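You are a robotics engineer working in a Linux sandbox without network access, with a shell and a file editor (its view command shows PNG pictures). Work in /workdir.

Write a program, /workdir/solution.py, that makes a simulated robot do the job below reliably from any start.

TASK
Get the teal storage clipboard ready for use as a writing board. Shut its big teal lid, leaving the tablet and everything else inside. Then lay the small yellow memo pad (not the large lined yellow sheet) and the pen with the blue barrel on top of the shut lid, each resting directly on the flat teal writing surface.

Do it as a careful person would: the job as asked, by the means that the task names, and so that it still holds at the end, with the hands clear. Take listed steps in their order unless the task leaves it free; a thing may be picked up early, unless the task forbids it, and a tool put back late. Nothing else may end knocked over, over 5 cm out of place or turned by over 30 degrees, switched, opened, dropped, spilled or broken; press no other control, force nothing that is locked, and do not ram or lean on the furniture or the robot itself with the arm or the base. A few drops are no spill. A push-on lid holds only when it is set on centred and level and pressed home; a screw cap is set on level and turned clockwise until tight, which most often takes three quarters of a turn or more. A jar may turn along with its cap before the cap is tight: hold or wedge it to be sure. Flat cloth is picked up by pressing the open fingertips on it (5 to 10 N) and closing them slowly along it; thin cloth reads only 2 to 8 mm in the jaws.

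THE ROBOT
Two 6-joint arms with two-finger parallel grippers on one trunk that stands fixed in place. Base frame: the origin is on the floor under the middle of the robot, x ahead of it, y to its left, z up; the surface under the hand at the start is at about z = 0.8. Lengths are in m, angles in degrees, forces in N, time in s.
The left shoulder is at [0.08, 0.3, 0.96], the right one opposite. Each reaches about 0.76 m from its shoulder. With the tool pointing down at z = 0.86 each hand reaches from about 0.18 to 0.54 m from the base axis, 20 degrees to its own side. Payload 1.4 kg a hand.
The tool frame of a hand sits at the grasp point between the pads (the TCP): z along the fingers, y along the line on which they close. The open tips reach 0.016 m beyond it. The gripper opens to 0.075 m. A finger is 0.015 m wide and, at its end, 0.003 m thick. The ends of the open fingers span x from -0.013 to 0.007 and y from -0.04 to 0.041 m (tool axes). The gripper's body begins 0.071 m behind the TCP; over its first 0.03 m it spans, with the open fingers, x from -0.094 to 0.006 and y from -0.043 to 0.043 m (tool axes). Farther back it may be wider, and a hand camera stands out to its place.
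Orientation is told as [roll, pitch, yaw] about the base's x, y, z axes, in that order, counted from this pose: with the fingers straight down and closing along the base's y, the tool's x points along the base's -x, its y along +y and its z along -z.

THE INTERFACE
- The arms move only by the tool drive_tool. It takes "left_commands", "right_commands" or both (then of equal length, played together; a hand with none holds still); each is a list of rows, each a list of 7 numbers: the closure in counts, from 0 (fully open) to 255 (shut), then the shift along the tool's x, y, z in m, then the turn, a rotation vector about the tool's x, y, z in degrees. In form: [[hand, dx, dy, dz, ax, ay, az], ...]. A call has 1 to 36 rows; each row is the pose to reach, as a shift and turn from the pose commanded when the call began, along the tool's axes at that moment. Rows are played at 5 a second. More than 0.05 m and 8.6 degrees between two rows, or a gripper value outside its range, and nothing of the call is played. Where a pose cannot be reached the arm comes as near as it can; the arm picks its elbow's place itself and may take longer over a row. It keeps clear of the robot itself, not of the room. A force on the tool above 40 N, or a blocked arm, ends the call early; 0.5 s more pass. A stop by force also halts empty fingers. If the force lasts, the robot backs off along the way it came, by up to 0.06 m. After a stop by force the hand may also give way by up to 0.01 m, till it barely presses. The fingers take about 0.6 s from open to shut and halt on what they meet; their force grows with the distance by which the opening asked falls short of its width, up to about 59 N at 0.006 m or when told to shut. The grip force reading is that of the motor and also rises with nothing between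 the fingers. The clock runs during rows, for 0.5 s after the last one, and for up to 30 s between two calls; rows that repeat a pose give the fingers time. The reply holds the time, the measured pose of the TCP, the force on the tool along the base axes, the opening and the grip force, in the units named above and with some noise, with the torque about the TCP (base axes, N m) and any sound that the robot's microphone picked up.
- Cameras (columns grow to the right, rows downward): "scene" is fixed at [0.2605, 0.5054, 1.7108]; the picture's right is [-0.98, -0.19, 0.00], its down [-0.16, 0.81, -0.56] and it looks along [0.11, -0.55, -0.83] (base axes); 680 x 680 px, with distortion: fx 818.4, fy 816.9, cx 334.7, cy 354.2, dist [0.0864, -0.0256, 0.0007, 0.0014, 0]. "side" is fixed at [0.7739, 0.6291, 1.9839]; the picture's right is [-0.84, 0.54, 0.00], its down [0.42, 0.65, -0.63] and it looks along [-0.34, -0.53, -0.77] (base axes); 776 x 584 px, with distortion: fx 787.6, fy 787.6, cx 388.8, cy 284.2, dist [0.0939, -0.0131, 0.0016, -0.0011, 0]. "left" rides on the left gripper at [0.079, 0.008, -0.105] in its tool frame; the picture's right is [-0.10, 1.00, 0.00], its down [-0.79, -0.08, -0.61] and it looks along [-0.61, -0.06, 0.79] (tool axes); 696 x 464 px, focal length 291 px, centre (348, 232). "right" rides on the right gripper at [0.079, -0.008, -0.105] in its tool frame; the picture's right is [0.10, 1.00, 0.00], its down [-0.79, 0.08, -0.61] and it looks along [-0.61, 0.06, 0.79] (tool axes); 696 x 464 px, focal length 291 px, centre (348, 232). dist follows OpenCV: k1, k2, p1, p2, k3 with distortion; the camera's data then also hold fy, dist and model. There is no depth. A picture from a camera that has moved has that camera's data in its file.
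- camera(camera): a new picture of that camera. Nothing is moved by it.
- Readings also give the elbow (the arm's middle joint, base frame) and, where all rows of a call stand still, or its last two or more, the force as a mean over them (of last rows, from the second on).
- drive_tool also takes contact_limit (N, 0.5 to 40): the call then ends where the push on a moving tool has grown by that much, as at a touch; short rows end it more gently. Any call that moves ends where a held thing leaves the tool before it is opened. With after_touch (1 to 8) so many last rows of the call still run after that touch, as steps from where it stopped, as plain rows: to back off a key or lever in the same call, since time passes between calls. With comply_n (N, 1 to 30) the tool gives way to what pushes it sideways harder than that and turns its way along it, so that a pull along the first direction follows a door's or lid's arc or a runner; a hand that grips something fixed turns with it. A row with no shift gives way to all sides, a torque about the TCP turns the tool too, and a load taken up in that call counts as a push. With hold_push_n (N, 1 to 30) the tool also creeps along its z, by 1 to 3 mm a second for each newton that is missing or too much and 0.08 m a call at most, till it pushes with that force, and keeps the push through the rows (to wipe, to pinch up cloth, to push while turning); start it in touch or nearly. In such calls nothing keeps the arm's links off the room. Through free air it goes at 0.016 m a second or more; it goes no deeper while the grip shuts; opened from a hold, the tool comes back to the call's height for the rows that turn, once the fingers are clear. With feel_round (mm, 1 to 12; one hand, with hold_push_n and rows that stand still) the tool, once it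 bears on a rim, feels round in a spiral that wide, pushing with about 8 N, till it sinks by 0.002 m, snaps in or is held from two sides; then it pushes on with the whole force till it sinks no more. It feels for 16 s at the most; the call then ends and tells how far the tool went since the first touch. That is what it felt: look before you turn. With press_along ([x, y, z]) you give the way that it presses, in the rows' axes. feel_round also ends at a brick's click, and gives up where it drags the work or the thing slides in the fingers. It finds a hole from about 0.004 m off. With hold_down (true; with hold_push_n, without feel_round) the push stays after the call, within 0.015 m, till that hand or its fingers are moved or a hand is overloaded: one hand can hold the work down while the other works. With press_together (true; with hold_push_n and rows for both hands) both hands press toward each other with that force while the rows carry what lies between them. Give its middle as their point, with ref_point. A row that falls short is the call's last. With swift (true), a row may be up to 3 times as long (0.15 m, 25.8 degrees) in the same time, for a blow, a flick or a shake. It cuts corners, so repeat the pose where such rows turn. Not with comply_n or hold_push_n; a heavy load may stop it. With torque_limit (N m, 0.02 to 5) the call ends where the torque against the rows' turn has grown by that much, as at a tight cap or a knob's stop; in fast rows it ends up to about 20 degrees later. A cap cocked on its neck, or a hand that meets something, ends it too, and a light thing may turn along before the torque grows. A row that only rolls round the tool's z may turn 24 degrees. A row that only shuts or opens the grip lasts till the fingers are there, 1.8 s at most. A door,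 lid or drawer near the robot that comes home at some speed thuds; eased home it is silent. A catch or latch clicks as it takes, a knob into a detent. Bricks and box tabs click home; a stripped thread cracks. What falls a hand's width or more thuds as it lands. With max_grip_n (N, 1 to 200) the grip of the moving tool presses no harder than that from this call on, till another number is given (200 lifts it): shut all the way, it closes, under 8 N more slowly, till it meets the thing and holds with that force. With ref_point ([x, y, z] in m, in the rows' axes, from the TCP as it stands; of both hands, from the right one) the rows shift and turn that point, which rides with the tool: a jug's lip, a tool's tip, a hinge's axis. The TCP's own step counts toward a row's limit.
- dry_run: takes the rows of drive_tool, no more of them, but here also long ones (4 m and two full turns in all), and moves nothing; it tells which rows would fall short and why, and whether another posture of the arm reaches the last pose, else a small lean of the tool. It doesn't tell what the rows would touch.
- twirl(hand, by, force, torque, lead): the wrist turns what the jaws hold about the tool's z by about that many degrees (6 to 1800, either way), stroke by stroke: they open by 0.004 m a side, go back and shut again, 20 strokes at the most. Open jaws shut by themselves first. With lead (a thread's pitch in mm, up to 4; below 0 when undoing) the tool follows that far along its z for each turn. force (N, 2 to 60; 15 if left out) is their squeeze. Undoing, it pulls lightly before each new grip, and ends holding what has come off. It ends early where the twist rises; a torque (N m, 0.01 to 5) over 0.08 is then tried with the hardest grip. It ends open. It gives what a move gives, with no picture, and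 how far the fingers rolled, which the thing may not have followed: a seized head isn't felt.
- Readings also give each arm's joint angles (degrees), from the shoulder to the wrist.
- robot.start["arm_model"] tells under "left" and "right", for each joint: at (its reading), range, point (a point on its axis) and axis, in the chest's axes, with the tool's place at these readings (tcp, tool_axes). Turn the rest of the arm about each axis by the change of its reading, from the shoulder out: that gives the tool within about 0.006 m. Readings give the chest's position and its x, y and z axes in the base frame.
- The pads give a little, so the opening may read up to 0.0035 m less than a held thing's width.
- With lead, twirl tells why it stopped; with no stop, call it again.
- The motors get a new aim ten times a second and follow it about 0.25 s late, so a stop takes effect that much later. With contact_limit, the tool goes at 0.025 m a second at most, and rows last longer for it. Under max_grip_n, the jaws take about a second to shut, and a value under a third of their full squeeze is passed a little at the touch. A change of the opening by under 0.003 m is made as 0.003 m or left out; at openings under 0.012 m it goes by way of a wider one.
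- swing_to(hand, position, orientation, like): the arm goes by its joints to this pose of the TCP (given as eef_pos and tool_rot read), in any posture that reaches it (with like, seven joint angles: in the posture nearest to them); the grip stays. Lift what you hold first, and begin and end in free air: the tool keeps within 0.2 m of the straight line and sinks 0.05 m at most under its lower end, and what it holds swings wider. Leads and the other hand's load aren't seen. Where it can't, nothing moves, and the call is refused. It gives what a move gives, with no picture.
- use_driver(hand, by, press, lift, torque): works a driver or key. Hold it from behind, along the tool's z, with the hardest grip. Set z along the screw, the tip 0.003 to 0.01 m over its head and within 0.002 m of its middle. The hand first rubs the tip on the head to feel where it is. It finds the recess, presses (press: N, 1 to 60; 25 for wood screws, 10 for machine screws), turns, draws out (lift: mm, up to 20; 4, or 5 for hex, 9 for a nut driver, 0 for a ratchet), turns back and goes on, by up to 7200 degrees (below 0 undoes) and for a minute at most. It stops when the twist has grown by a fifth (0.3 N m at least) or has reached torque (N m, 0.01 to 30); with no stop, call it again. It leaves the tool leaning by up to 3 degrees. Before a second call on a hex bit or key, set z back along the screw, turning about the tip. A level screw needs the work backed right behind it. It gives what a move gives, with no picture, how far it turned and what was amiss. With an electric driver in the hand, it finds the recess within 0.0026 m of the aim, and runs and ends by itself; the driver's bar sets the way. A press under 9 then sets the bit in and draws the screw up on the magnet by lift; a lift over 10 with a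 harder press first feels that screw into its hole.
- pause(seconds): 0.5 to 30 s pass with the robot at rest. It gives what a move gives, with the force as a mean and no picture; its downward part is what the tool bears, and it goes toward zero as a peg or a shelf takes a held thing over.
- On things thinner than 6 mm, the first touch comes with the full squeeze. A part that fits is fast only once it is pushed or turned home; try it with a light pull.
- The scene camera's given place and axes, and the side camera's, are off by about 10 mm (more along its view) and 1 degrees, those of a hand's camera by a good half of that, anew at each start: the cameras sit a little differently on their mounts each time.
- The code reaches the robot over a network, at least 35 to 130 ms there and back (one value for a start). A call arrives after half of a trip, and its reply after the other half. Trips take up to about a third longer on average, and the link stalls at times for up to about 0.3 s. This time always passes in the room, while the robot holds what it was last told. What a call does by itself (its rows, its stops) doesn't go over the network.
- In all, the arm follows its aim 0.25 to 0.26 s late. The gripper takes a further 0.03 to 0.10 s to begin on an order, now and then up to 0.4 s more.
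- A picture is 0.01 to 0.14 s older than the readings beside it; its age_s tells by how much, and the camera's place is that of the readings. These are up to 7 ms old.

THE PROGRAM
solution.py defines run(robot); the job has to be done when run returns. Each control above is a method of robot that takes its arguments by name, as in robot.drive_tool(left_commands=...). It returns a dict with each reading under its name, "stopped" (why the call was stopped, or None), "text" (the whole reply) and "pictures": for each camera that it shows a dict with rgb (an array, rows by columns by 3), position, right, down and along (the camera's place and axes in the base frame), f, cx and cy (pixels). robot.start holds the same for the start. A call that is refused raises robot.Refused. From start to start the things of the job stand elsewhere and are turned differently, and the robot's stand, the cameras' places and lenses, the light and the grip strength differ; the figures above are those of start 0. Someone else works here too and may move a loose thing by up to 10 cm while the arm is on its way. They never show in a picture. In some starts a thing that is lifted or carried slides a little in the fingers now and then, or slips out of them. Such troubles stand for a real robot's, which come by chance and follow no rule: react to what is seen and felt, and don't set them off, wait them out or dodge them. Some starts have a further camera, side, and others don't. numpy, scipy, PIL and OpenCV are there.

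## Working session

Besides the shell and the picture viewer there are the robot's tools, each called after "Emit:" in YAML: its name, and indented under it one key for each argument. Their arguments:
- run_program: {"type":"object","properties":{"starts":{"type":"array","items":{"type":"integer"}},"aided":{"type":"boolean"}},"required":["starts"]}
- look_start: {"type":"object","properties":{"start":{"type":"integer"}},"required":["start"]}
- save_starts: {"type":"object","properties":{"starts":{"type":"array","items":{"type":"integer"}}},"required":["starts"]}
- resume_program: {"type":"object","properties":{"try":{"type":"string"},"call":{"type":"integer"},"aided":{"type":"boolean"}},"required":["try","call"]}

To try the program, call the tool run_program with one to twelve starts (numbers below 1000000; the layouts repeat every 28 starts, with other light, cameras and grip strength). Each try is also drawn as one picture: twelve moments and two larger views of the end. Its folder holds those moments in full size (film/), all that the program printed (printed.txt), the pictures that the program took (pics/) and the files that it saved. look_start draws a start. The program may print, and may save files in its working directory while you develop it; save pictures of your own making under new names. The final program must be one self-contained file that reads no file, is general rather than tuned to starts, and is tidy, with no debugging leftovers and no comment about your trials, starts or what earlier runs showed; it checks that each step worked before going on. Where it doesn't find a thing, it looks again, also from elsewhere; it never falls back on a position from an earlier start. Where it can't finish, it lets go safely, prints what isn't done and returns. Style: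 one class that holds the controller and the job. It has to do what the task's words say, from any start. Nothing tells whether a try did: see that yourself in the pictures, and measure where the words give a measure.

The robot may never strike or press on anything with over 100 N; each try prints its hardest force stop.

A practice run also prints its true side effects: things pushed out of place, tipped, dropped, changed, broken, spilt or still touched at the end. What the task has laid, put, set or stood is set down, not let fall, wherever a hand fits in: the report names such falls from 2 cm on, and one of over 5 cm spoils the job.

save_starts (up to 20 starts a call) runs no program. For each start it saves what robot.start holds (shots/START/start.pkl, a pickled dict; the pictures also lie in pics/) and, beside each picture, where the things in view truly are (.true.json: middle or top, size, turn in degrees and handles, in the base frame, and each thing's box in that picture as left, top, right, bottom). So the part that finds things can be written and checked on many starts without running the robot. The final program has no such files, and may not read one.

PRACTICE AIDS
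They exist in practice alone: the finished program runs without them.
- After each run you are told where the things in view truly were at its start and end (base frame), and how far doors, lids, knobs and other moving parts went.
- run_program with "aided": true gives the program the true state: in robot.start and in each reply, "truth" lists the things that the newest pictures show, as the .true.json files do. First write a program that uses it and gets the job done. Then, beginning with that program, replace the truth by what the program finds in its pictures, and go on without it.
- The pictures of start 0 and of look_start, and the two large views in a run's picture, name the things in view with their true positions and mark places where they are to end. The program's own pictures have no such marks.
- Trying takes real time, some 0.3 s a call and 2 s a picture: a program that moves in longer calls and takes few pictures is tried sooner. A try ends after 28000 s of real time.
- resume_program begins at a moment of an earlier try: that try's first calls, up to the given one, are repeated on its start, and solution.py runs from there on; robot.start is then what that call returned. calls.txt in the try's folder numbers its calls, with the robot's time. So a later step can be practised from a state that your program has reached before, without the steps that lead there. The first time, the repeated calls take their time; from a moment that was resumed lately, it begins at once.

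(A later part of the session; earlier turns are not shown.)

Emit:
run_program:
  starts: [21,22,23,24,25,26,27]

```text
start 21: the program ran to its end; ended at 150 s after 79 calls; force stops 1, the hardest at 40 N; side effects: none; picture: runs/024_start21/film.png
truly, at the start (base frame, m): teal clipboard lid middle [0.399, 0.132, 0.941], turned to 91.0 degrees (shut 0.0, open 110.0); memo pad middle [0.36, -0.191, 0.804], turned 177.0 degrees; teal clipboard writing board top [0.385, 0.134, 0.941], turned 89.0 degrees; blue ballpoint pen middle [0.591, -0.217, 0.805], turned 141.0 degrees; visit form middle [0.395, -0.492, 0.8], its own corners [[0.259, -0.379, 0.8], [0.252, -0.595, 0.801], [0.531, -0.605, 0.8], [0.538, -0.389, 0.8]], 100% lying open; teal clipboard clip middle [0.521, 0.135, 0.941], turned to -0.0 degrees (shut 0.0, open 50.0); tablet volume-down key middle [0.457, -0.094, 0.812], slid to -0.0 (shut 0.0, open 0.001); tablet volume-up key middle [0.479, -0.094, 0.812], slid to -0.0 (shut 0.0, open 0.001); tablet power key middle [0.517, -0.094, 0.812], slid to -0.0 (shut 0.0, open 0.001); teal clipboard latch middle [0.375, 0.121, 1.063], turned to -0.0 degrees (shut 0.0, open 30.0); blue pen button middle [0.646, -0.26, 0.805], slid to -0.0 (shut 0.0, open 0.005); lab request pad middle [0.375, 0.565, 0.805], turned -84.0 degrees; memo pad middle [0.263, -0.059, 0.807], turned -91.0 degrees; black pen button middle [0.219, 0.059, 0.808], slid to -0.0 (shut 0.0, open 0.005); tablet middle [0.42, -0.002, 0.81], turned -90.0 degrees; teal storage clipboard middle [0.371, -0.002, 0.814], turned -91.0 degrees
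truly, at the end (base frame, m): teal clipboard lid middle [0.396, -0.003, 0.826], turned to -0.0 degrees (shut 0.0, open 110.0); memo pad middle [0.297, -0.004, 0.832], turned -92.0 degrees; teal clipboard writing board top [0.383, -0.003, 0.828], turned -91.0 degrees; blue ballpoint pen middle [0.391, -0.023, 0.833], turned 141.0 degrees; lab request pad middle [0.375, 0.565, 0.805], turned -84.0 degrees; teal clipboard latch middle [0.371, -0.124, 0.812], turned to -0.0 degrees (shut 0.0, open 30.0); visit form middle [0.395, -0.492, 0.8], its own corners [[0.259, -0.379, 0.8], [0.252, -0.595, 0.801], [0.531, -0.605, 0.8], [0.538, -0.389, 0.8]], 100% lying open; blue pen button middle [0.446, -0.065, 0.833], slid to -0.0 (shut 0.0, open 0.005); memo pad middle [0.263, -0.059, 0.807], turned -91.0 degrees; pen pot middle [0.665, 0.47, 0.849], turned -90.0 degrees; rubber stamp middle [0.58, 0.635, 0.839], turned -82.0 degrees; tablet middle [0.42, -0.002, 0.81], turned -90.0 degrees; teal storage clipboard middle [0.371, -0.002, 0.814], turned -91.0 degrees; teal clipboard clip middle [0.518, -0.005, 0.831], turned to -0.0 degrees (shut 0.0, open 50.0); screen cloth middle [0.342, 0.74, 0.801], its own corners [[0.262, 0.815, 0.801], [0.269, 0.67, 0.801], [0.414, 0.67, 0.801], [0.407, 0.814, 0.801]], 100% lying open; touch stylus middle [0.201, -0.021, 0.807], turned 88.0 degrees
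truly, parts that move: teal clipboard lid turns from 0 (shut) to 110 (open) degrees: 91 at the start, -0 to 91 on the way, -0 at the end; teal clipboard clip turns from 0 (shut) to 50 (open) degrees: -0 at the start, -0 to -0 on the way, -0 at the end; tablet volume-down key slides from 0 (shut) to 1 (open) mm: -0 at the start, -0 to -0 on the way, -0 at the end; tablet volume-up key slides from 0 (shut) to 1 (open) mm: -0 at the start, -0 to -0 on the way, -0 at the end; tablet power key slides from 0 (shut) to 1 (open) mm: -0 at the start, -0 to -0 on the way, -0 at the end; teal clipboard latch turns from 0 (shut) to 30 (open) degrees: -0 at the start, -0 to 7.8 on the way, -0 at the end; blue pen button slides from 0 (shut) to 5 (open) mm: -0 at the start, -0 to -0 on the way, -0 at the end; black pen button slides from 0 (shut) to 5 (open) mm: -0 at the start, -0 to -0 on the way, -0 at the end
The clipboard is ready.

start 22: the program ran to its end; ended at 147 s after 83 calls; force stops 0; side effects: none; picture: runs/024_start22/film.png
truly, at the start (base frame, m): teal clipboard lid middle [0.399, 0.082, 0.941], turned to 91.0 degrees (shut 0.0, open 110.0); memo pad middle [0.281, -0.263, 0.804], turned -164.0 degrees; teal clipboard writing board top [0.385, 0.084, 0.941], turned 89.0 degrees; blue ballpoint pen middle [0.576, -0.365, 0.805], turned 45.0 degrees; tablet volume-down key middle [0.457, -0.144, 0.812], slid to -0.0 (shut 0.0, open 0.001); tablet volume-up key middle [0.479, -0.144, 0.812], slid to -0.0 (shut 0.0, open 0.001); lab request pad middle [0.375, 0.515, 0.805], turned -84.0 degrees; memo pad middle [0.263, -0.109, 0.807], turned -91.0 degrees; teal clipboard clip middle [0.521, 0.085, 0.941], turned to -0.0 degrees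 (shut 0.0, open 50.0); visit form middle [0.395, -0.542, 0.8], its own corners [[0.259, -0.429, 0.8], [0.252, -0.645, 0.801], [0.531, -0.655, 0.8], [0.538, -0.439, 0.8]], 100% lying open; tablet middle [0.42, -0.052, 0.81], turned -90.0 degrees; teal storage clipboard middle [0.371, -0.052, 0.814], turned -91.0 degrees; teal clipboard latch middle [0.375, 0.071, 1.063], turned to -0.0 degrees (shut 0.0, open 30.0); pen pot middle [0.665, 0.42, 0.849], turned -90.0 degrees; touch stylus middle [0.201, -0.071, 0.807], turned 88.0 degrees; black ballpoint pen middle [0.22, -0.061, 0.808], turned -90.0 degrees
truly, at the end (base frame, m): teal clipboard lid middle [0.396, -0.053, 0.826], turned to -0.0 degrees (shut 0.0, open 110.0); memo pad middle [0.295, -0.054, 0.832], turned -89.0 degrees; teal clipboard writing board top [0.383, -0.053, 0.828], turned -91.0 degrees; blue ballpoint pen middle [0.372, -0.057, 0.833], turned 107.0 degrees; lab request pad middle [0.375, 0.515, 0.805], turned -84.0 degrees; teal clipboard latch middle [0.371, -0.174, 0.812], turned to -0.0 degrees (shut 0.0, open 30.0); blue pen button middle [0.393, -0.123, 0.833], slid to -0.0 (shut 0.0, open 0.005); memo pad middle [0.263, -0.109, 0.807], turned -91.0 degrees; tablet middle [0.42, -0.052, 0.81], turned -90.0 degrees; teal storage clipboard middle [0.371, -0.052, 0.814], turned -91.0 degrees; rubber stamp middle [0.58, 0.585, 0.839], turned -82.0 degrees; visit form middle [0.395, -0.542, 0.8], its own corners [[0.259, -0.429, 0.8], [0.252, -0.645, 0.801], [0.531, -0.655, 0.8], [0.538, -0.439, 0.8]], 100% lying open; teal clipboard clip middle [0.518, -0.055, 0.831], turned to -0.0 degrees (shut 0.0, open 50.0); pen pot middle [0.665, 0.42, 0.849], turned -90.0 degrees; touch stylus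 middle [0.201, -0.071, 0.807], turned 88.0 degrees; black ballpoint pen middle [0.22, -0.06, 0.808], turned -90.0 degrees
truly, parts that move: teal clipboard lid turns from 0 (shut) to 110 (open) degrees: 91 at the start, -0 to 91 on the way, -0 at the end; tablet volume-down key slides from 0 (shut) to 1 (open) mm: -0 at the start, -0 to -0 on the way, -0 at the end; tablet volume-up key slides from 0 (shut) to 1 (open) mm: -0 at the start, -0 to -0 on the way, -0 at the end; teal clipboard clip turns from 0 (shut) to 50 (open) degrees: -0 at the start, -0 to -0 on the way, -0 at the end; teal clipboard latch turns from 0 (shut) to 30 (open) degrees: -0 at the start, -0 to 9 on the way, -0 at the end; teal clipboard pen flap turns from 0 (shut) to 91 (open) degrees: -0 at the start, -0 to -0 on the way, -0 at the end; left top drawer slides from 0 (shut) to 420 (open) mm: 0 at the start, 0 to 0 on the way, 0 at the end; black pen button slides from 0 (shut) to 5 (open) mm: -0 at the start, -0 to -0 on the way, -0 at the end
The clipboard is ready.

start 23: the program ran to its end; ended at 158 s after 84 calls; force stops 0; side effects: none; picture: runs/024_start23/film.png
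truly, at the start (base frame, m): teal clipboard lid middle [0.449, 0.132, 0.941], turned to 91.0 degrees (shut 0.0, open 110.0); memo pad middle [0.315, -0.286, 0.804], turned -59.0 degrees; teal clipboard writing board top [0.435, 0.134, 0.941], turned 89.0 degrees; blue ballpoint pen middle [0.57, -0.344, 0.805], turned -14.0 degrees; blue pen button middle [0.502, -0.328, 0.805], slid to -0.0 (shut 0.0, open 0.005); visit form middle [0.445, -0.492, 0.8], its own corners [[0.309, -0.379, 0.8], [0.302, -0.595, 0.801], [0.581, -0.605, 0.8], [0.588, -0.389, 0.8]], 100% lying open; tablet volume-down key middle [0.507, -0.094, 0.812], slid to -0.0 (shut 0.0, open 0.001); teal clipboard clip middle [0.571, 0.135, 0.941], turned to -0.0 degrees (shut 0.0, open 50.0); teal clipboard latch middle [0.425, 0.121, 1.063], turned to -0.0 degrees (shut 0.0, open 30.0); tablet volume-up key middle [0.529, -0.094, 0.812], slid to -0.0 (shut 0.0, open 0.001); memo pad middle [0.313, -0.059, 0.807], turned -91.0 degrees; black pen button middle [0.269, 0.059, 0.808], slid to -0.0 (shut 0.0, open 0.005); lab request pad middle [0.425, 0.565, 0.805], turned -84.0 degrees; teal storage clipboard middle [0.421, -0.002, 0.814], turned -91.0 degrees; tablet middle [0.47, -0.002, 0.81], turned -90.0 degrees; touch stylus middle [0.251, -0.021, 0.807], turned 88.0 degrees
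truly, at the end (base frame, m): teal clipboard lid middle [0.446, -0.003, 0.826], turned to -0.0 degrees (shut 0.0, open 110.0); memo pad middle [0.349, -0.002, 0.832], turned -88.0 degrees; teal clipboard writing board top [0.433, -0.003, 0.828], turned -91.0 degrees; blue ballpoint pen middle [0.429, -0.003, 0.833], turned 76.0 degrees; lab request pad middle [0.425, 0.565, 0.805], turned -84.0 degrees; teal clipboard latch middle [0.421, -0.124, 0.812], turned to -0.0 degrees (shut 0.0, open 30.0); visit form middle [0.445, -0.492, 0.8], its own corners [[0.309, -0.379, 0.8], [0.302, -0.595, 0.801], [0.581, -0.605, 0.8], [0.588, -0.389, 0.8]], 100% lying open; blue pen button middle [0.414, -0.071, 0.833], slid to -0.0 (shut 0.0, open 0.005); memo pad middle [0.312, -0.059, 0.807], turned -91.0 degrees; teal storage clipboard middle [0.421, -0.002, 0.814], turned -91.0 degrees; tablet middle [0.47, -0.002, 0.81], turned -90.0 degrees; touch stylus middle [0.251, -0.021, 0.807], turned 88.0 degrees; black ballpoint pen middle [0.27, -0.01, 0.808], turned -90.0 degrees; teal clipboard pen flap middle [0.257, 0.001, 0.825], turned to -0.0 degrees (shut 0.0, open 91.0); black pen button middle [0.269, 0.059, 0.808], slid to -0.0 (shut 0.0, open 0.005); teal clipboard clip middle [0.568, -0.005, 0.831], turned to -0.0 degrees (shut 0.0, open 50.0)
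truly, parts that move: teal clipboard lid turns from 0 (shut) to 110 (open) degrees: 91 at the start, -0 to 91 on the way, -0 at the end; blue pen button slides from 0 (shut) to 5 (open) mm: -0 at the start, -0 to -0 on the way, -0 at the end; tablet volume-down key slides from 0 (shut) to 1 (open) mm: -0 at the start, -0 to -0 on the way, -0 at the end; teal clipboard clip turns from 0 (shut) to 50 (open) degrees: -0 at the start, -0 to -0 on the way, -0 at the end; teal clipboard latch turns from 0 (shut) to 30 (open) degrees: -0 at the start, -0 to 8.8 on the way, -0 at the end; tablet volume-up key slides from 0 (shut) to 1 (open) mm: -0 at the start, -0 to -0 on the way, -0 at the end; black pen button slides from 0 (shut) to 5 (open) mm: -0 at the start, -0 to -0 on the way, -0 at the end; teal clipboard pen flap turns from 0 (shut) to 91 (open) degrees: -0 at the start, -0 to -0 on the way, -0 at the end
The clipboard is ready.

start 24: the program ran to its end; ended at 154 s after 81 calls; force stops 0; side effects: none; picture: runs/024_start24/film.png
truly, at the start (base frame, m): teal clipboard lid middle [0.449, 0.182, 0.941], turned to 91.0 degrees (shut 0.0, open 110.0); memo pad middle [0.32, -0.235, 0.804], turned 98.0 degrees; teal clipboard writing board top [0.435, 0.184, 0.941], turned 89.0 degrees; blue ballpoint pen middle [0.633, -0.267, 0.805], turned 22.0 degrees; visit form middle [0.445, -0.442, 0.8], its own corners [[0.309, -0.329, 0.8], [0.302, -0.545, 0.801], [0.581, -0.555, 0.8], [0.588, -0.339, 0.8]], 100% lying open; blue pen button middle [0.569, -0.294, 0.805], slid to -0.0 (shut 0.0, open 0.005); teal clipboard clip middle [0.571, 0.185, 0.941], turned to -0.0 degrees (shut 0.0, open 50.0); teal clipboard latch middle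 [0.425, 0.171, 1.063], turned to -0.0 degrees (shut 0.0, open 30.0); teal storage clipboard middle [0.421, 0.048, 0.814], turned -91.0 degrees; tablet middle [0.47, 0.048, 0.81], turned -90.0 degrees; tablet volume-down key middle [0.507, -0.044, 0.812], slid to -0.0 (shut 0.0, open 0.001); teal clipboard pen flap middle [0.258, 0.05, 0.825], turned to -0.0 degrees (shut 0.0, open 91.0); black ballpoint pen middle [0.27, 0.039, 0.808], turned -90.0 degrees; tablet volume-up key middle [0.529, -0.044, 0.812], slid to -0.0 (shut 0.0, open 0.001); memo pad middle [0.313, -0.009, 0.807], turned -91.0 degrees; tablet power key middle [0.567, -0.044, 0.812], slid to -0.0 (shut 0.0, open 0.001)
truly, at the end (base frame, m): teal clipboard lid middle [0.446, 0.047, 0.826], turned to -0.0 degrees (shut 0.0, open 110.0); memo pad middle [0.346, 0.006, 0.832], turned 98.0 degrees; teal clipboard writing board top [0.433, 0.047, 0.828], turned -91.0 degrees; blue ballpoint pen middle [0.41, 0.049, 0.833], turned 111.0 degrees; visit form middle [0.445, -0.442, 0.8], its own corners [[0.309, -0.329, 0.8], [0.302, -0.545, 0.801], [0.581, -0.555, 0.8], [0.588, -0.339, 0.8]], 100% lying open; lab request pad middle [0.425, 0.615, 0.805], turned -84.0 degrees; teal clipboard latch middle [0.421, -0.074, 0.812], turned to -0.0 degrees (shut 0.0, open 30.0); blue pen button middle [0.436, -0.015, 0.833], slid to -0.0 (shut 0.0, open 0.005); teal clipboard pen flap middle [0.258, 0.051, 0.825], turned to -0.0 degrees (shut 0.0, open 91.0); teal storage clipboard middle [0.421, 0.048, 0.814], turned -91.0 degrees; black ballpoint pen middle [0.27, 0.04, 0.808], turned -90.0 degrees; pen pot middle [0.715, 0.52, 0.849], turned -90.0 degrees; left top drawer middle [0.494, 0.652, 0.653],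 slid to 0.0 (shut 0.0, open 0.42); touch stylus middle [0.251, 0.029, 0.807], turned 88.0 degrees; rubber stamp middle [0.63, 0.685, 0.839], turned -82.0 degrees; screen cloth middle [0.392, 0.79, 0.801], its own corners [[0.312, 0.865, 0.801], [0.319, 0.72, 0.801], [0.464, 0.72, 0.801], [0.457, 0.864, 0.801]], 100% lying open
truly, parts that move: teal clipboard lid turns from 0 (shut) to 110 (open) degrees: 91 at the start, -0 to 91 on the way, -0 at the end; blue pen button slides from 0 (shut) to 5 (open) mm: -0 at the start, -0 to -0 on the way, -0 at the end; teal clipboard clip turns from 0 (shut) to 50 (open) degrees: -0 at the start, -0 to -0 on the way, -0 at the end; teal clipboard latch turns from 0 (shut) to 30 (open) degrees: -0 at the start, -0 to 9.4 on the way, -0 at the end; tablet volume-down key slides from 0 (shut) to 1 (open) mm: -0 at the start, -0 to -0 on the way, -0 at the end; teal clipboard pen flap turns from 0 (shut) to 91 (open) degrees: -0 at the start, -0 to -0 on the way, -0 at the end; tablet volume-up key slides from 0 (shut) to 1 (open) mm: -0 at the start, -0 to -0 on the way, -0 at the end; tablet power key slides from 0 (shut) to 1 (open) mm: -0 at the start, -0 to -0 on the way, -0 at the end
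The clipboard is ready.

start 25: the program ran to its end; ended at 154 s after 82 calls; force stops 0; side effects: none; picture: runs/024_start25/film.png
truly, at the start (base frame, m): teal clipboard lid middle [0.449, 0.132, 0.941], turned to 91.0 degrees (shut 0.0, open 110.0); memo pad middle [0.432, -0.271, 0.804], turned -56.0 degrees; teal clipboard writing board top [0.435, 0.134, 0.941], turned 89.0 degrees; blue ballpoint pen middle [0.548, -0.299, 0.805], turned -124.0 degrees; visit form middle [0.445, -0.492, 0.8], its own corners [[0.309, -0.379, 0.8], [0.302, -0.595, 0.801], [0.581, -0.605, 0.8], [0.588, -0.389, 0.8]], 100% lying open; blue pen button middle [0.586, -0.241, 0.805], slid to -0.0 (shut 0.0, open 0.005); teal clipboard clip middle [0.571, 0.135, 0.941], turned to -0.0 degrees (shut 0.0, open 50.0); tablet volume-down key middle [0.507, -0.094, 0.812], slid to -0.0 (shut 0.0, open 0.001); teal clipboard latch middle [0.425, 0.121, 1.063], turned to -0.0 degrees (shut 0.0, open 30.0); tablet volume-up key middle [0.529, -0.094, 0.812], slid to -0.0 (shut 0.0, open 0.001); memo pad middle [0.313, -0.059, 0.807], turned -91.0 degrees; lab request pad middle [0.425, 0.565, 0.805], turned -84.0 degrees; teal storage clipboard middle [0.421, -0.002, 0.814], turned -91.0 degrees; tablet middle [0.47, -0.002, 0.81], turned -90.0 degrees; touch stylus middle [0.251, -0.021, 0.807], turned 88.0 degrees; teal clipboard pen flap middle [0.258, 0.0, 0.825], turned to -0.0 degrees (shut 0.0, open 91.0)
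truly, at the end (base frame, m): teal clipboard lid middle [0.446, -0.003, 0.826], turned to -0.0 degrees (shut 0.0, open 110.0); memo pad middle [0.348, -0.001, 0.832], turned 94.0 degrees; teal clipboard writing board top [0.433, -0.003, 0.828], turned -91.0 degrees; blue ballpoint pen middle [0.428, -0.017, 0.833], turned -108.0 degrees; lab request pad middle [0.425, 0.565, 0.805], turned -84.0 degrees; teal clipboard latch middle [0.421, -0.124, 0.812], turned to -0.0 degrees (shut 0.0, open 30.0); visit form middle [0.445, -0.492, 0.8], its own corners [[0.309, -0.379, 0.8], [0.302, -0.595, 0.801], [0.581, -0.605, 0.8], [0.588, -0.389, 0.8]], 100% lying open; memo pad middle [0.312, -0.059, 0.807], turned -91.0 degrees; teal storage clipboard middle [0.421, -0.002, 0.814], turned -91.0 degrees; tablet middle [0.47, -0.002, 0.81], turned -90.0 degrees; touch stylus middle [0.251, -0.021, 0.807], turned 88.0 degrees; screen cloth middle [0.392, 0.74, 0.801], its own corners [[0.312, 0.815, 0.801], [0.319, 0.67, 0.801], [0.464, 0.67, 0.801], [0.457, 0.814, 0.801]], 100% lying open; black ballpoint pen middle [0.27, -0.01, 0.808], turned -90.0 degrees; teal clipboard pen flap middle [0.257, 0.001, 0.825], turned to -0.0 degrees (shut 0.0, open 91.0); blue pen button middle [0.449, 0.05, 0.833], slid to -0.0 (shut 0.0, open 0.005); teal clipboard clip middle [0.568, -0.005, 0.831], turned to -0.0 degrees (shut 0.0, open 50.0)
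truly, parts that move: teal clipboard lid turns from 0 (shut) to 110 (open) degrees: 91 at the start, -0 to 91 on the way, -0 at the end; blue pen button slides from 0 (shut) to 5 (open) mm: -0 at the start, -0 to -0 on the way, -0 at the end; teal clipboard clip turns from 0 (shut) to 50 (open) degrees: -0 at the start, -0 to -0 on the way, -0 at the end; tablet volume-down key slides from 0 (shut) to 1 (open) mm: -0 at the start, -0 to -0 on the way, -0 at the end; teal clipboard latch turns from 0 (shut) to 30 (open) degrees: -0 at the start, -0 to 9.3 on the way, -0 at the end; tablet volume-up key slides from 0 (shut) to 1 (open) mm: -0 at the start, -0 to -0 on the way, -0 at the end; teal clipboard pen flap turns from 0 (shut) to 91 (open) degrees: -0 at the start, -0 to -0 on the way, -0 at the end; black pen button slides from 0 (shut) to 5 (open) mm: -0 at the start, -0 to -0 on the way, -0 at the end
The clipboard is ready.

start 26: the program ran to its end; ended at 153 s after 82 calls; force stops 0; side effects: none; picture: runs/024_start26/film.png
truly, at the start (base frame, m): teal clipboard lid middle [0.399, 0.182, 0.941], turned to 91.0 degrees (shut 0.0, open 110.0); memo pad middle [0.404, -0.276, 0.804], turned -92.0 degrees; teal clipboard writing board top [0.385, 0.184, 0.941], turned 89.0 degrees; blue ballpoint pen middle [0.632, -0.202, 0.805], turned 97.0 degrees; visit form middle [0.395, -0.442, 0.8], its own corners [[0.259, -0.329, 0.8], [0.252, -0.545, 0.801], [0.531, -0.555, 0.8], [0.538, -0.339, 0.8]], 100% lying open; teal clipboard clip middle [0.521, 0.185, 0.941], turned to -0.0 degrees (shut 0.0, open 50.0); teal clipboard latch middle [0.375, 0.171, 1.063], turned to -0.0 degrees (shut 0.0, open 30.0); blue pen button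 middle [0.641, -0.271, 0.805], slid to -0.0 (shut 0.0, open 0.005); tablet middle [0.42, 0.048, 0.81], turned -90.0 degrees; teal storage clipboard middle [0.371, 0.048, 0.814], turned -91.0 degrees; tablet volume-down key middle [0.457, -0.044, 0.812], slid to -0.0 (shut 0.0, open 0.001); tablet volume-up key middle [0.479, -0.044, 0.812], slid to -0.0 (shut 0.0, open 0.001); tablet power key middle [0.517, -0.044, 0.812], slid to -0.0 (shut 0.0, open 0.001); teal clipboard pen flap middle [0.208, 0.05, 0.825], turned to -0.0 degrees (shut 0.0, open 91.0); black ballpoint pen middle [0.22, 0.039, 0.808], turned -90.0 degrees; lab request pad middle [0.375, 0.615, 0.805], turned -84.0 degrees
truly, at the end (base frame, m): teal clipboard lid middle [0.396, 0.047, 0.826], turned to -0.0 degrees (shut 0.0, open 110.0); memo pad middle [0.295, 0.022, 0.832], turned -92.0 degrees; teal clipboard writing board top [0.383, 0.047, 0.828], turned -91.0 degrees; blue ballpoint pen middle [0.395, 0.026, 0.833], turned 143.0 degrees; visit form middle [0.395, -0.442, 0.8], its own corners [[0.259, -0.329, 0.8], [0.252, -0.545, 0.801], [0.531, -0.555, 0.8], [0.538, -0.339, 0.8]], 100% lying open; lab request pad middle [0.375, 0.615, 0.805], turned -84.0 degrees; teal clipboard latch middle [0.371, -0.075, 0.812], turned to -0.0 degrees (shut 0.0, open 30.0); blue pen button middle [0.451, -0.016, 0.833], slid to -0.0 (shut 0.0, open 0.005); pen pot middle [0.665, 0.52, 0.849], turned -90.0 degrees; memo pad middle [0.263, -0.009, 0.807], turned -91.0 degrees; teal storage clipboard middle [0.371, 0.047, 0.814], turned -91.0 degrees; tablet middle [0.42, 0.048, 0.81], turned -90.0 degrees; teal clipboard pen flap middle [0.208, 0.05, 0.825], turned to -0.0 degrees (shut 0.0, open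 91.0); teal clipboard clip middle [0.518, 0.045, 0.831], turned to -0.0 degrees (shut 0.0, open 50.0); black ballpoint pen middle [0.22, 0.039, 0.808], turned -90.0 degrees; screen cloth middle [0.342, 0.79, 0.801], its own corners [[0.262, 0.865, 0.801], [0.269, 0.72, 0.801], [0.414, 0.72, 0.801], [0.407, 0.864, 0.801]], 100% lying open
truly, parts that move: teal clipboard lid turns from 0 (shut) to 110 (open) degrees: 91 at the start, -0 to 91 on the way, -0 at the end; teal clipboard clip turns from 0 (shut) to 50 (open) degrees: -0 at the start, -0 to -0 on the way, -0 at the end; teal clipboard latch turns from 0 (shut) to 30 (open) degrees: -0 at the start, -0 to 8.7 on the way, -0 at the end; blue pen button slides from 0 (shut) to 5 (open) mm: -0 at the start, -0 to -0 on the way, -0 at the end; tablet volume-down key slides from 0 (shut) to 1 (open) mm: -0 at the start, -0 to -0 on the way, -0 at the end; tablet volume-up key slides from 0 (shut) to 1 (open) mm: -0 at the start, -0 to -0 on the way, -0 at the end; tablet power key slides from 0 (shut) to 1 (open) mm: -0 at the start, -0 to -0 on the way, -0 at the end; teal clipboard pen flap turns from 0 (shut) to 91 (open) degrees: -0 at the start, -0 to -0 on the way, -0 at the end
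The clipboard is ready.

start 27: the program ran to its end; ended at 147 s after 79 calls; force stops 0; side effects: none; picture: runs/024_start27/film.png
truly, at the start (base frame, m): teal clipboard lid middle [0.399, 0.132, 0.941], turned to 91.0 degrees (shut 0.0, open 110.0); memo pad middle [0.372, -0.238, 0.804], turned -136.0 degrees; teal clipboard writing board top [0.385, 0.134, 0.941], turned 89.0 degrees; blue ballpoint pen middle [0.564, -0.36, 0.805], turned -92.0 degrees; blue pen button middle [0.565, -0.29, 0.805], slid to -0.0 (shut 0.0, open 0.005); visit form middle [0.395, -0.492, 0.8], its own corners [[0.259, -0.379, 0.8], [0.252, -0.595, 0.801], [0.531, -0.605, 0.8], [0.538, -0.389, 0.8]], 100% lying open; teal clipboard clip middle [0.521, 0.135, 0.941], turned to -0.0 degrees (shut 0.0, open 50.0); tablet volume-down key middle [0.457, -0.094, 0.812], slid to -0.0 (shut 0.0, open 0.001); tablet volume-up key middle [0.479, -0.094, 0.812], slid to -0.0 (shut 0.0, open 0.001); tablet power key middle [0.517, -0.094, 0.812], slid to -0.0 (shut 0.0, open 0.001); teal clipboard latch middle [0.375, 0.121, 1.063], turned to -0.0 degrees (shut 0.0, open 30.0); lab request pad middle [0.375, 0.565, 0.805], turned -84.0 degrees; memo pad middle [0.263, -0.059, 0.807], turned -91.0 degrees; tablet middle [0.42, -0.002, 0.81], turned -90.0 degrees; teal storage clipboard middle [0.371, -0.002, 0.814], turned -91.0 degrees; pen pot middle [0.665, 0.47, 0.849], turned -90.0 degrees
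truly, at the end (base frame, m): teal clipboard lid middle [0.396, -0.003, 0.826], turned to -0.0 degrees (shut 0.0, open 110.0); memo pad middle [0.293, -0.002, 0.832], turned -92.0 degrees; teal clipboard writing board top [0.383, -0.003, 0.828], turned -91.0 degrees; blue ballpoint pen middle [0.377, -0.01, 0.833], turned -78.0 degrees; lab request pad middle [0.375, 0.565, 0.805], turned -84.0 degrees; teal clipboard latch middle [0.37, -0.124, 0.812], turned to -0.0 degrees (shut 0.0, open 30.0); visit form middle [0.395, -0.492, 0.8], its own corners [[0.259, -0.379, 0.8], [0.252, -0.595, 0.801], [0.531, -0.605, 0.8], [0.538, -0.389, 0.8]], 100% lying open; memo pad middle [0.262, -0.059, 0.807], turned -91.0 degrees; pen pot middle [0.665, 0.47, 0.849], turned -90.0 degrees; rubber stamp middle [0.58, 0.635, 0.839], turned -82.0 degrees; tablet middle [0.42, -0.002, 0.81], turned -90.0 degrees; teal storage clipboard middle [0.371, -0.002, 0.814], turned -91.0 degrees; teal clipboard clip middle [0.518, -0.005, 0.831], turned to -0.0 degrees (shut 0.0, open 50.0); blue pen button middle [0.362, 0.058, 0.833], slid to -0.0 (shut 0.0, open 0.005); touch stylus middle [0.201, -0.021, 0.807], turned 88.0 degrees; black ballpoint pen middle [0.22, -0.011, 0.808], turned -90.0 degrees
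truly, parts that move: teal clipboard lid turns from 0 (shut) to 110 (open) degrees: 91 at the start, -0 to 91 on the way, -0 at the end; blue pen button slides from 0 (shut) to 5 (open) mm: -0 at the start, -0 to -0 on the way, -0 at the end; teal clipboard clip turns from 0 (shut) to 50 (open) degrees: -0 at the start, -0 to -0 on the way, -0 at the end; tablet volume-down key slides from 0 (shut) to 1 (open) mm: -0 at the start, -0 to -0 on the way, -0 at the end; tablet volume-up key slides from 0 (shut) to 1 (open) mm: -0 at the start, -0 to -0 on the way, -0 at the end; tablet power key slides from 0 (shut) to 1 (open) mm: -0 at the start, -0 to -0 on the way, -0 at the end; teal clipboard latch turns from 0 (shut) to 30 (open) degrees: -0 at the start, -0 to 8.6 on the way, -0 at the end; teal clipboard pen flap turns from 0 (shut) to 91 (open) degrees: -0 at the start, -0 to -0 on the way, -0 at the end
The clipboard is ready.
```

```bash
cd /workdir && ls runs/024_start21 runs/024_start21/film; cut -c1-220 runs/024_start21/calls.txt
```

```text
runs/024_start21:
calls.txt
film
film.png
pics
printed.txt
solution.py

runs/024_start21/film:
00_0s.png
01_12s.png
02_27s.png
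03_41s.png
04_53s.png
05_59s.png
06_77s.png
07_90s.png
08_108s.png
09_122s.png
10_136s.png
11_150s.png
1 1.5 s drive_tool
2 1.6 s camera
3 6.1 s drive_tool
4 6.2 s camera
5 12.5 s drive_tool
6 12.6 s camera
7 15.1 s drive_tool
8 15.1 s camera
9 20.9 s drive_tool
10 26.6 s drive_tool
11 28.4 s drive_tool
12 28.4 s camera
13 32.9 s drive_tool
14 33.0 s camera
15 35.7 s drive_tool
16 41.3 s drive_tool
17 42.8 s drive_tool
18 43.8 s drive_tool
19 46.4 s drive_tool
20 47.9 s drive_tool
21 48.7 s swing_to
22 50.1 s drive_tool
23 52.7 s drive_tool
24 54.7 s drive_tool
25 57.9 s drive_tool
26 58.0 s camera
27 58.7 s camera
28 61.4 s drive_tool
29 61.5 s camera
30 65.6 s drive_tool
31 66.8 s drive_tool
32 66.9 s camera
33 68.5 s drive_tool
34 68.6 s camera
35 70.9 s drive_tool
36 72.3 s drive_tool
37 73.3 s drive_tool
38 74.3 s drive_tool
39 77.3 s drive_tool
40 79.1 s drive_tool
41 80.1 s drive_tool
42 84.3 s drive_tool
43 85.3 s drive_tool
44 86.4 s drive_tool
45 87.8 s drive_tool
46 88.8 s drive_tool
47 90.0 s drive_tool
48 91.4 s drive_tool
49 93.4 s drive_tool
50 96.9 s drive_tool
51 97.0 s camera
52 100.5 s drive_tool
53 100.5 s camera
54 108.0 s drive_tool
55 109.2 s drive_tool
56 109.3 s camera
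57 110.9 s drive_tool
58 111.0 s camera
59 113.4 s drive_tool
60 114.8 s drive_tool
61 115.8 s drive_tool
62 117.0 s drive_tool
63 119.8 s drive_tool
64 121.6 s drive_tool
65 122.8 s drive_tool
66 128.6 s drive_tool
67 129.6 s drive_tool
68 130.7 s drive_tool
69 132.1 s drive_tool
70 133.1 s drive_tool
71 134.1 s drive_tool
72 135.1 s drive_tool
73 136.0 s drive_tool
74 137.4 s drive_tool
75 138.8 s drive_tool
76 140.9 s drive_tool
77 145.8 s drive_tool
78 145.9 s camera
79 149.5 s drive_tool
```

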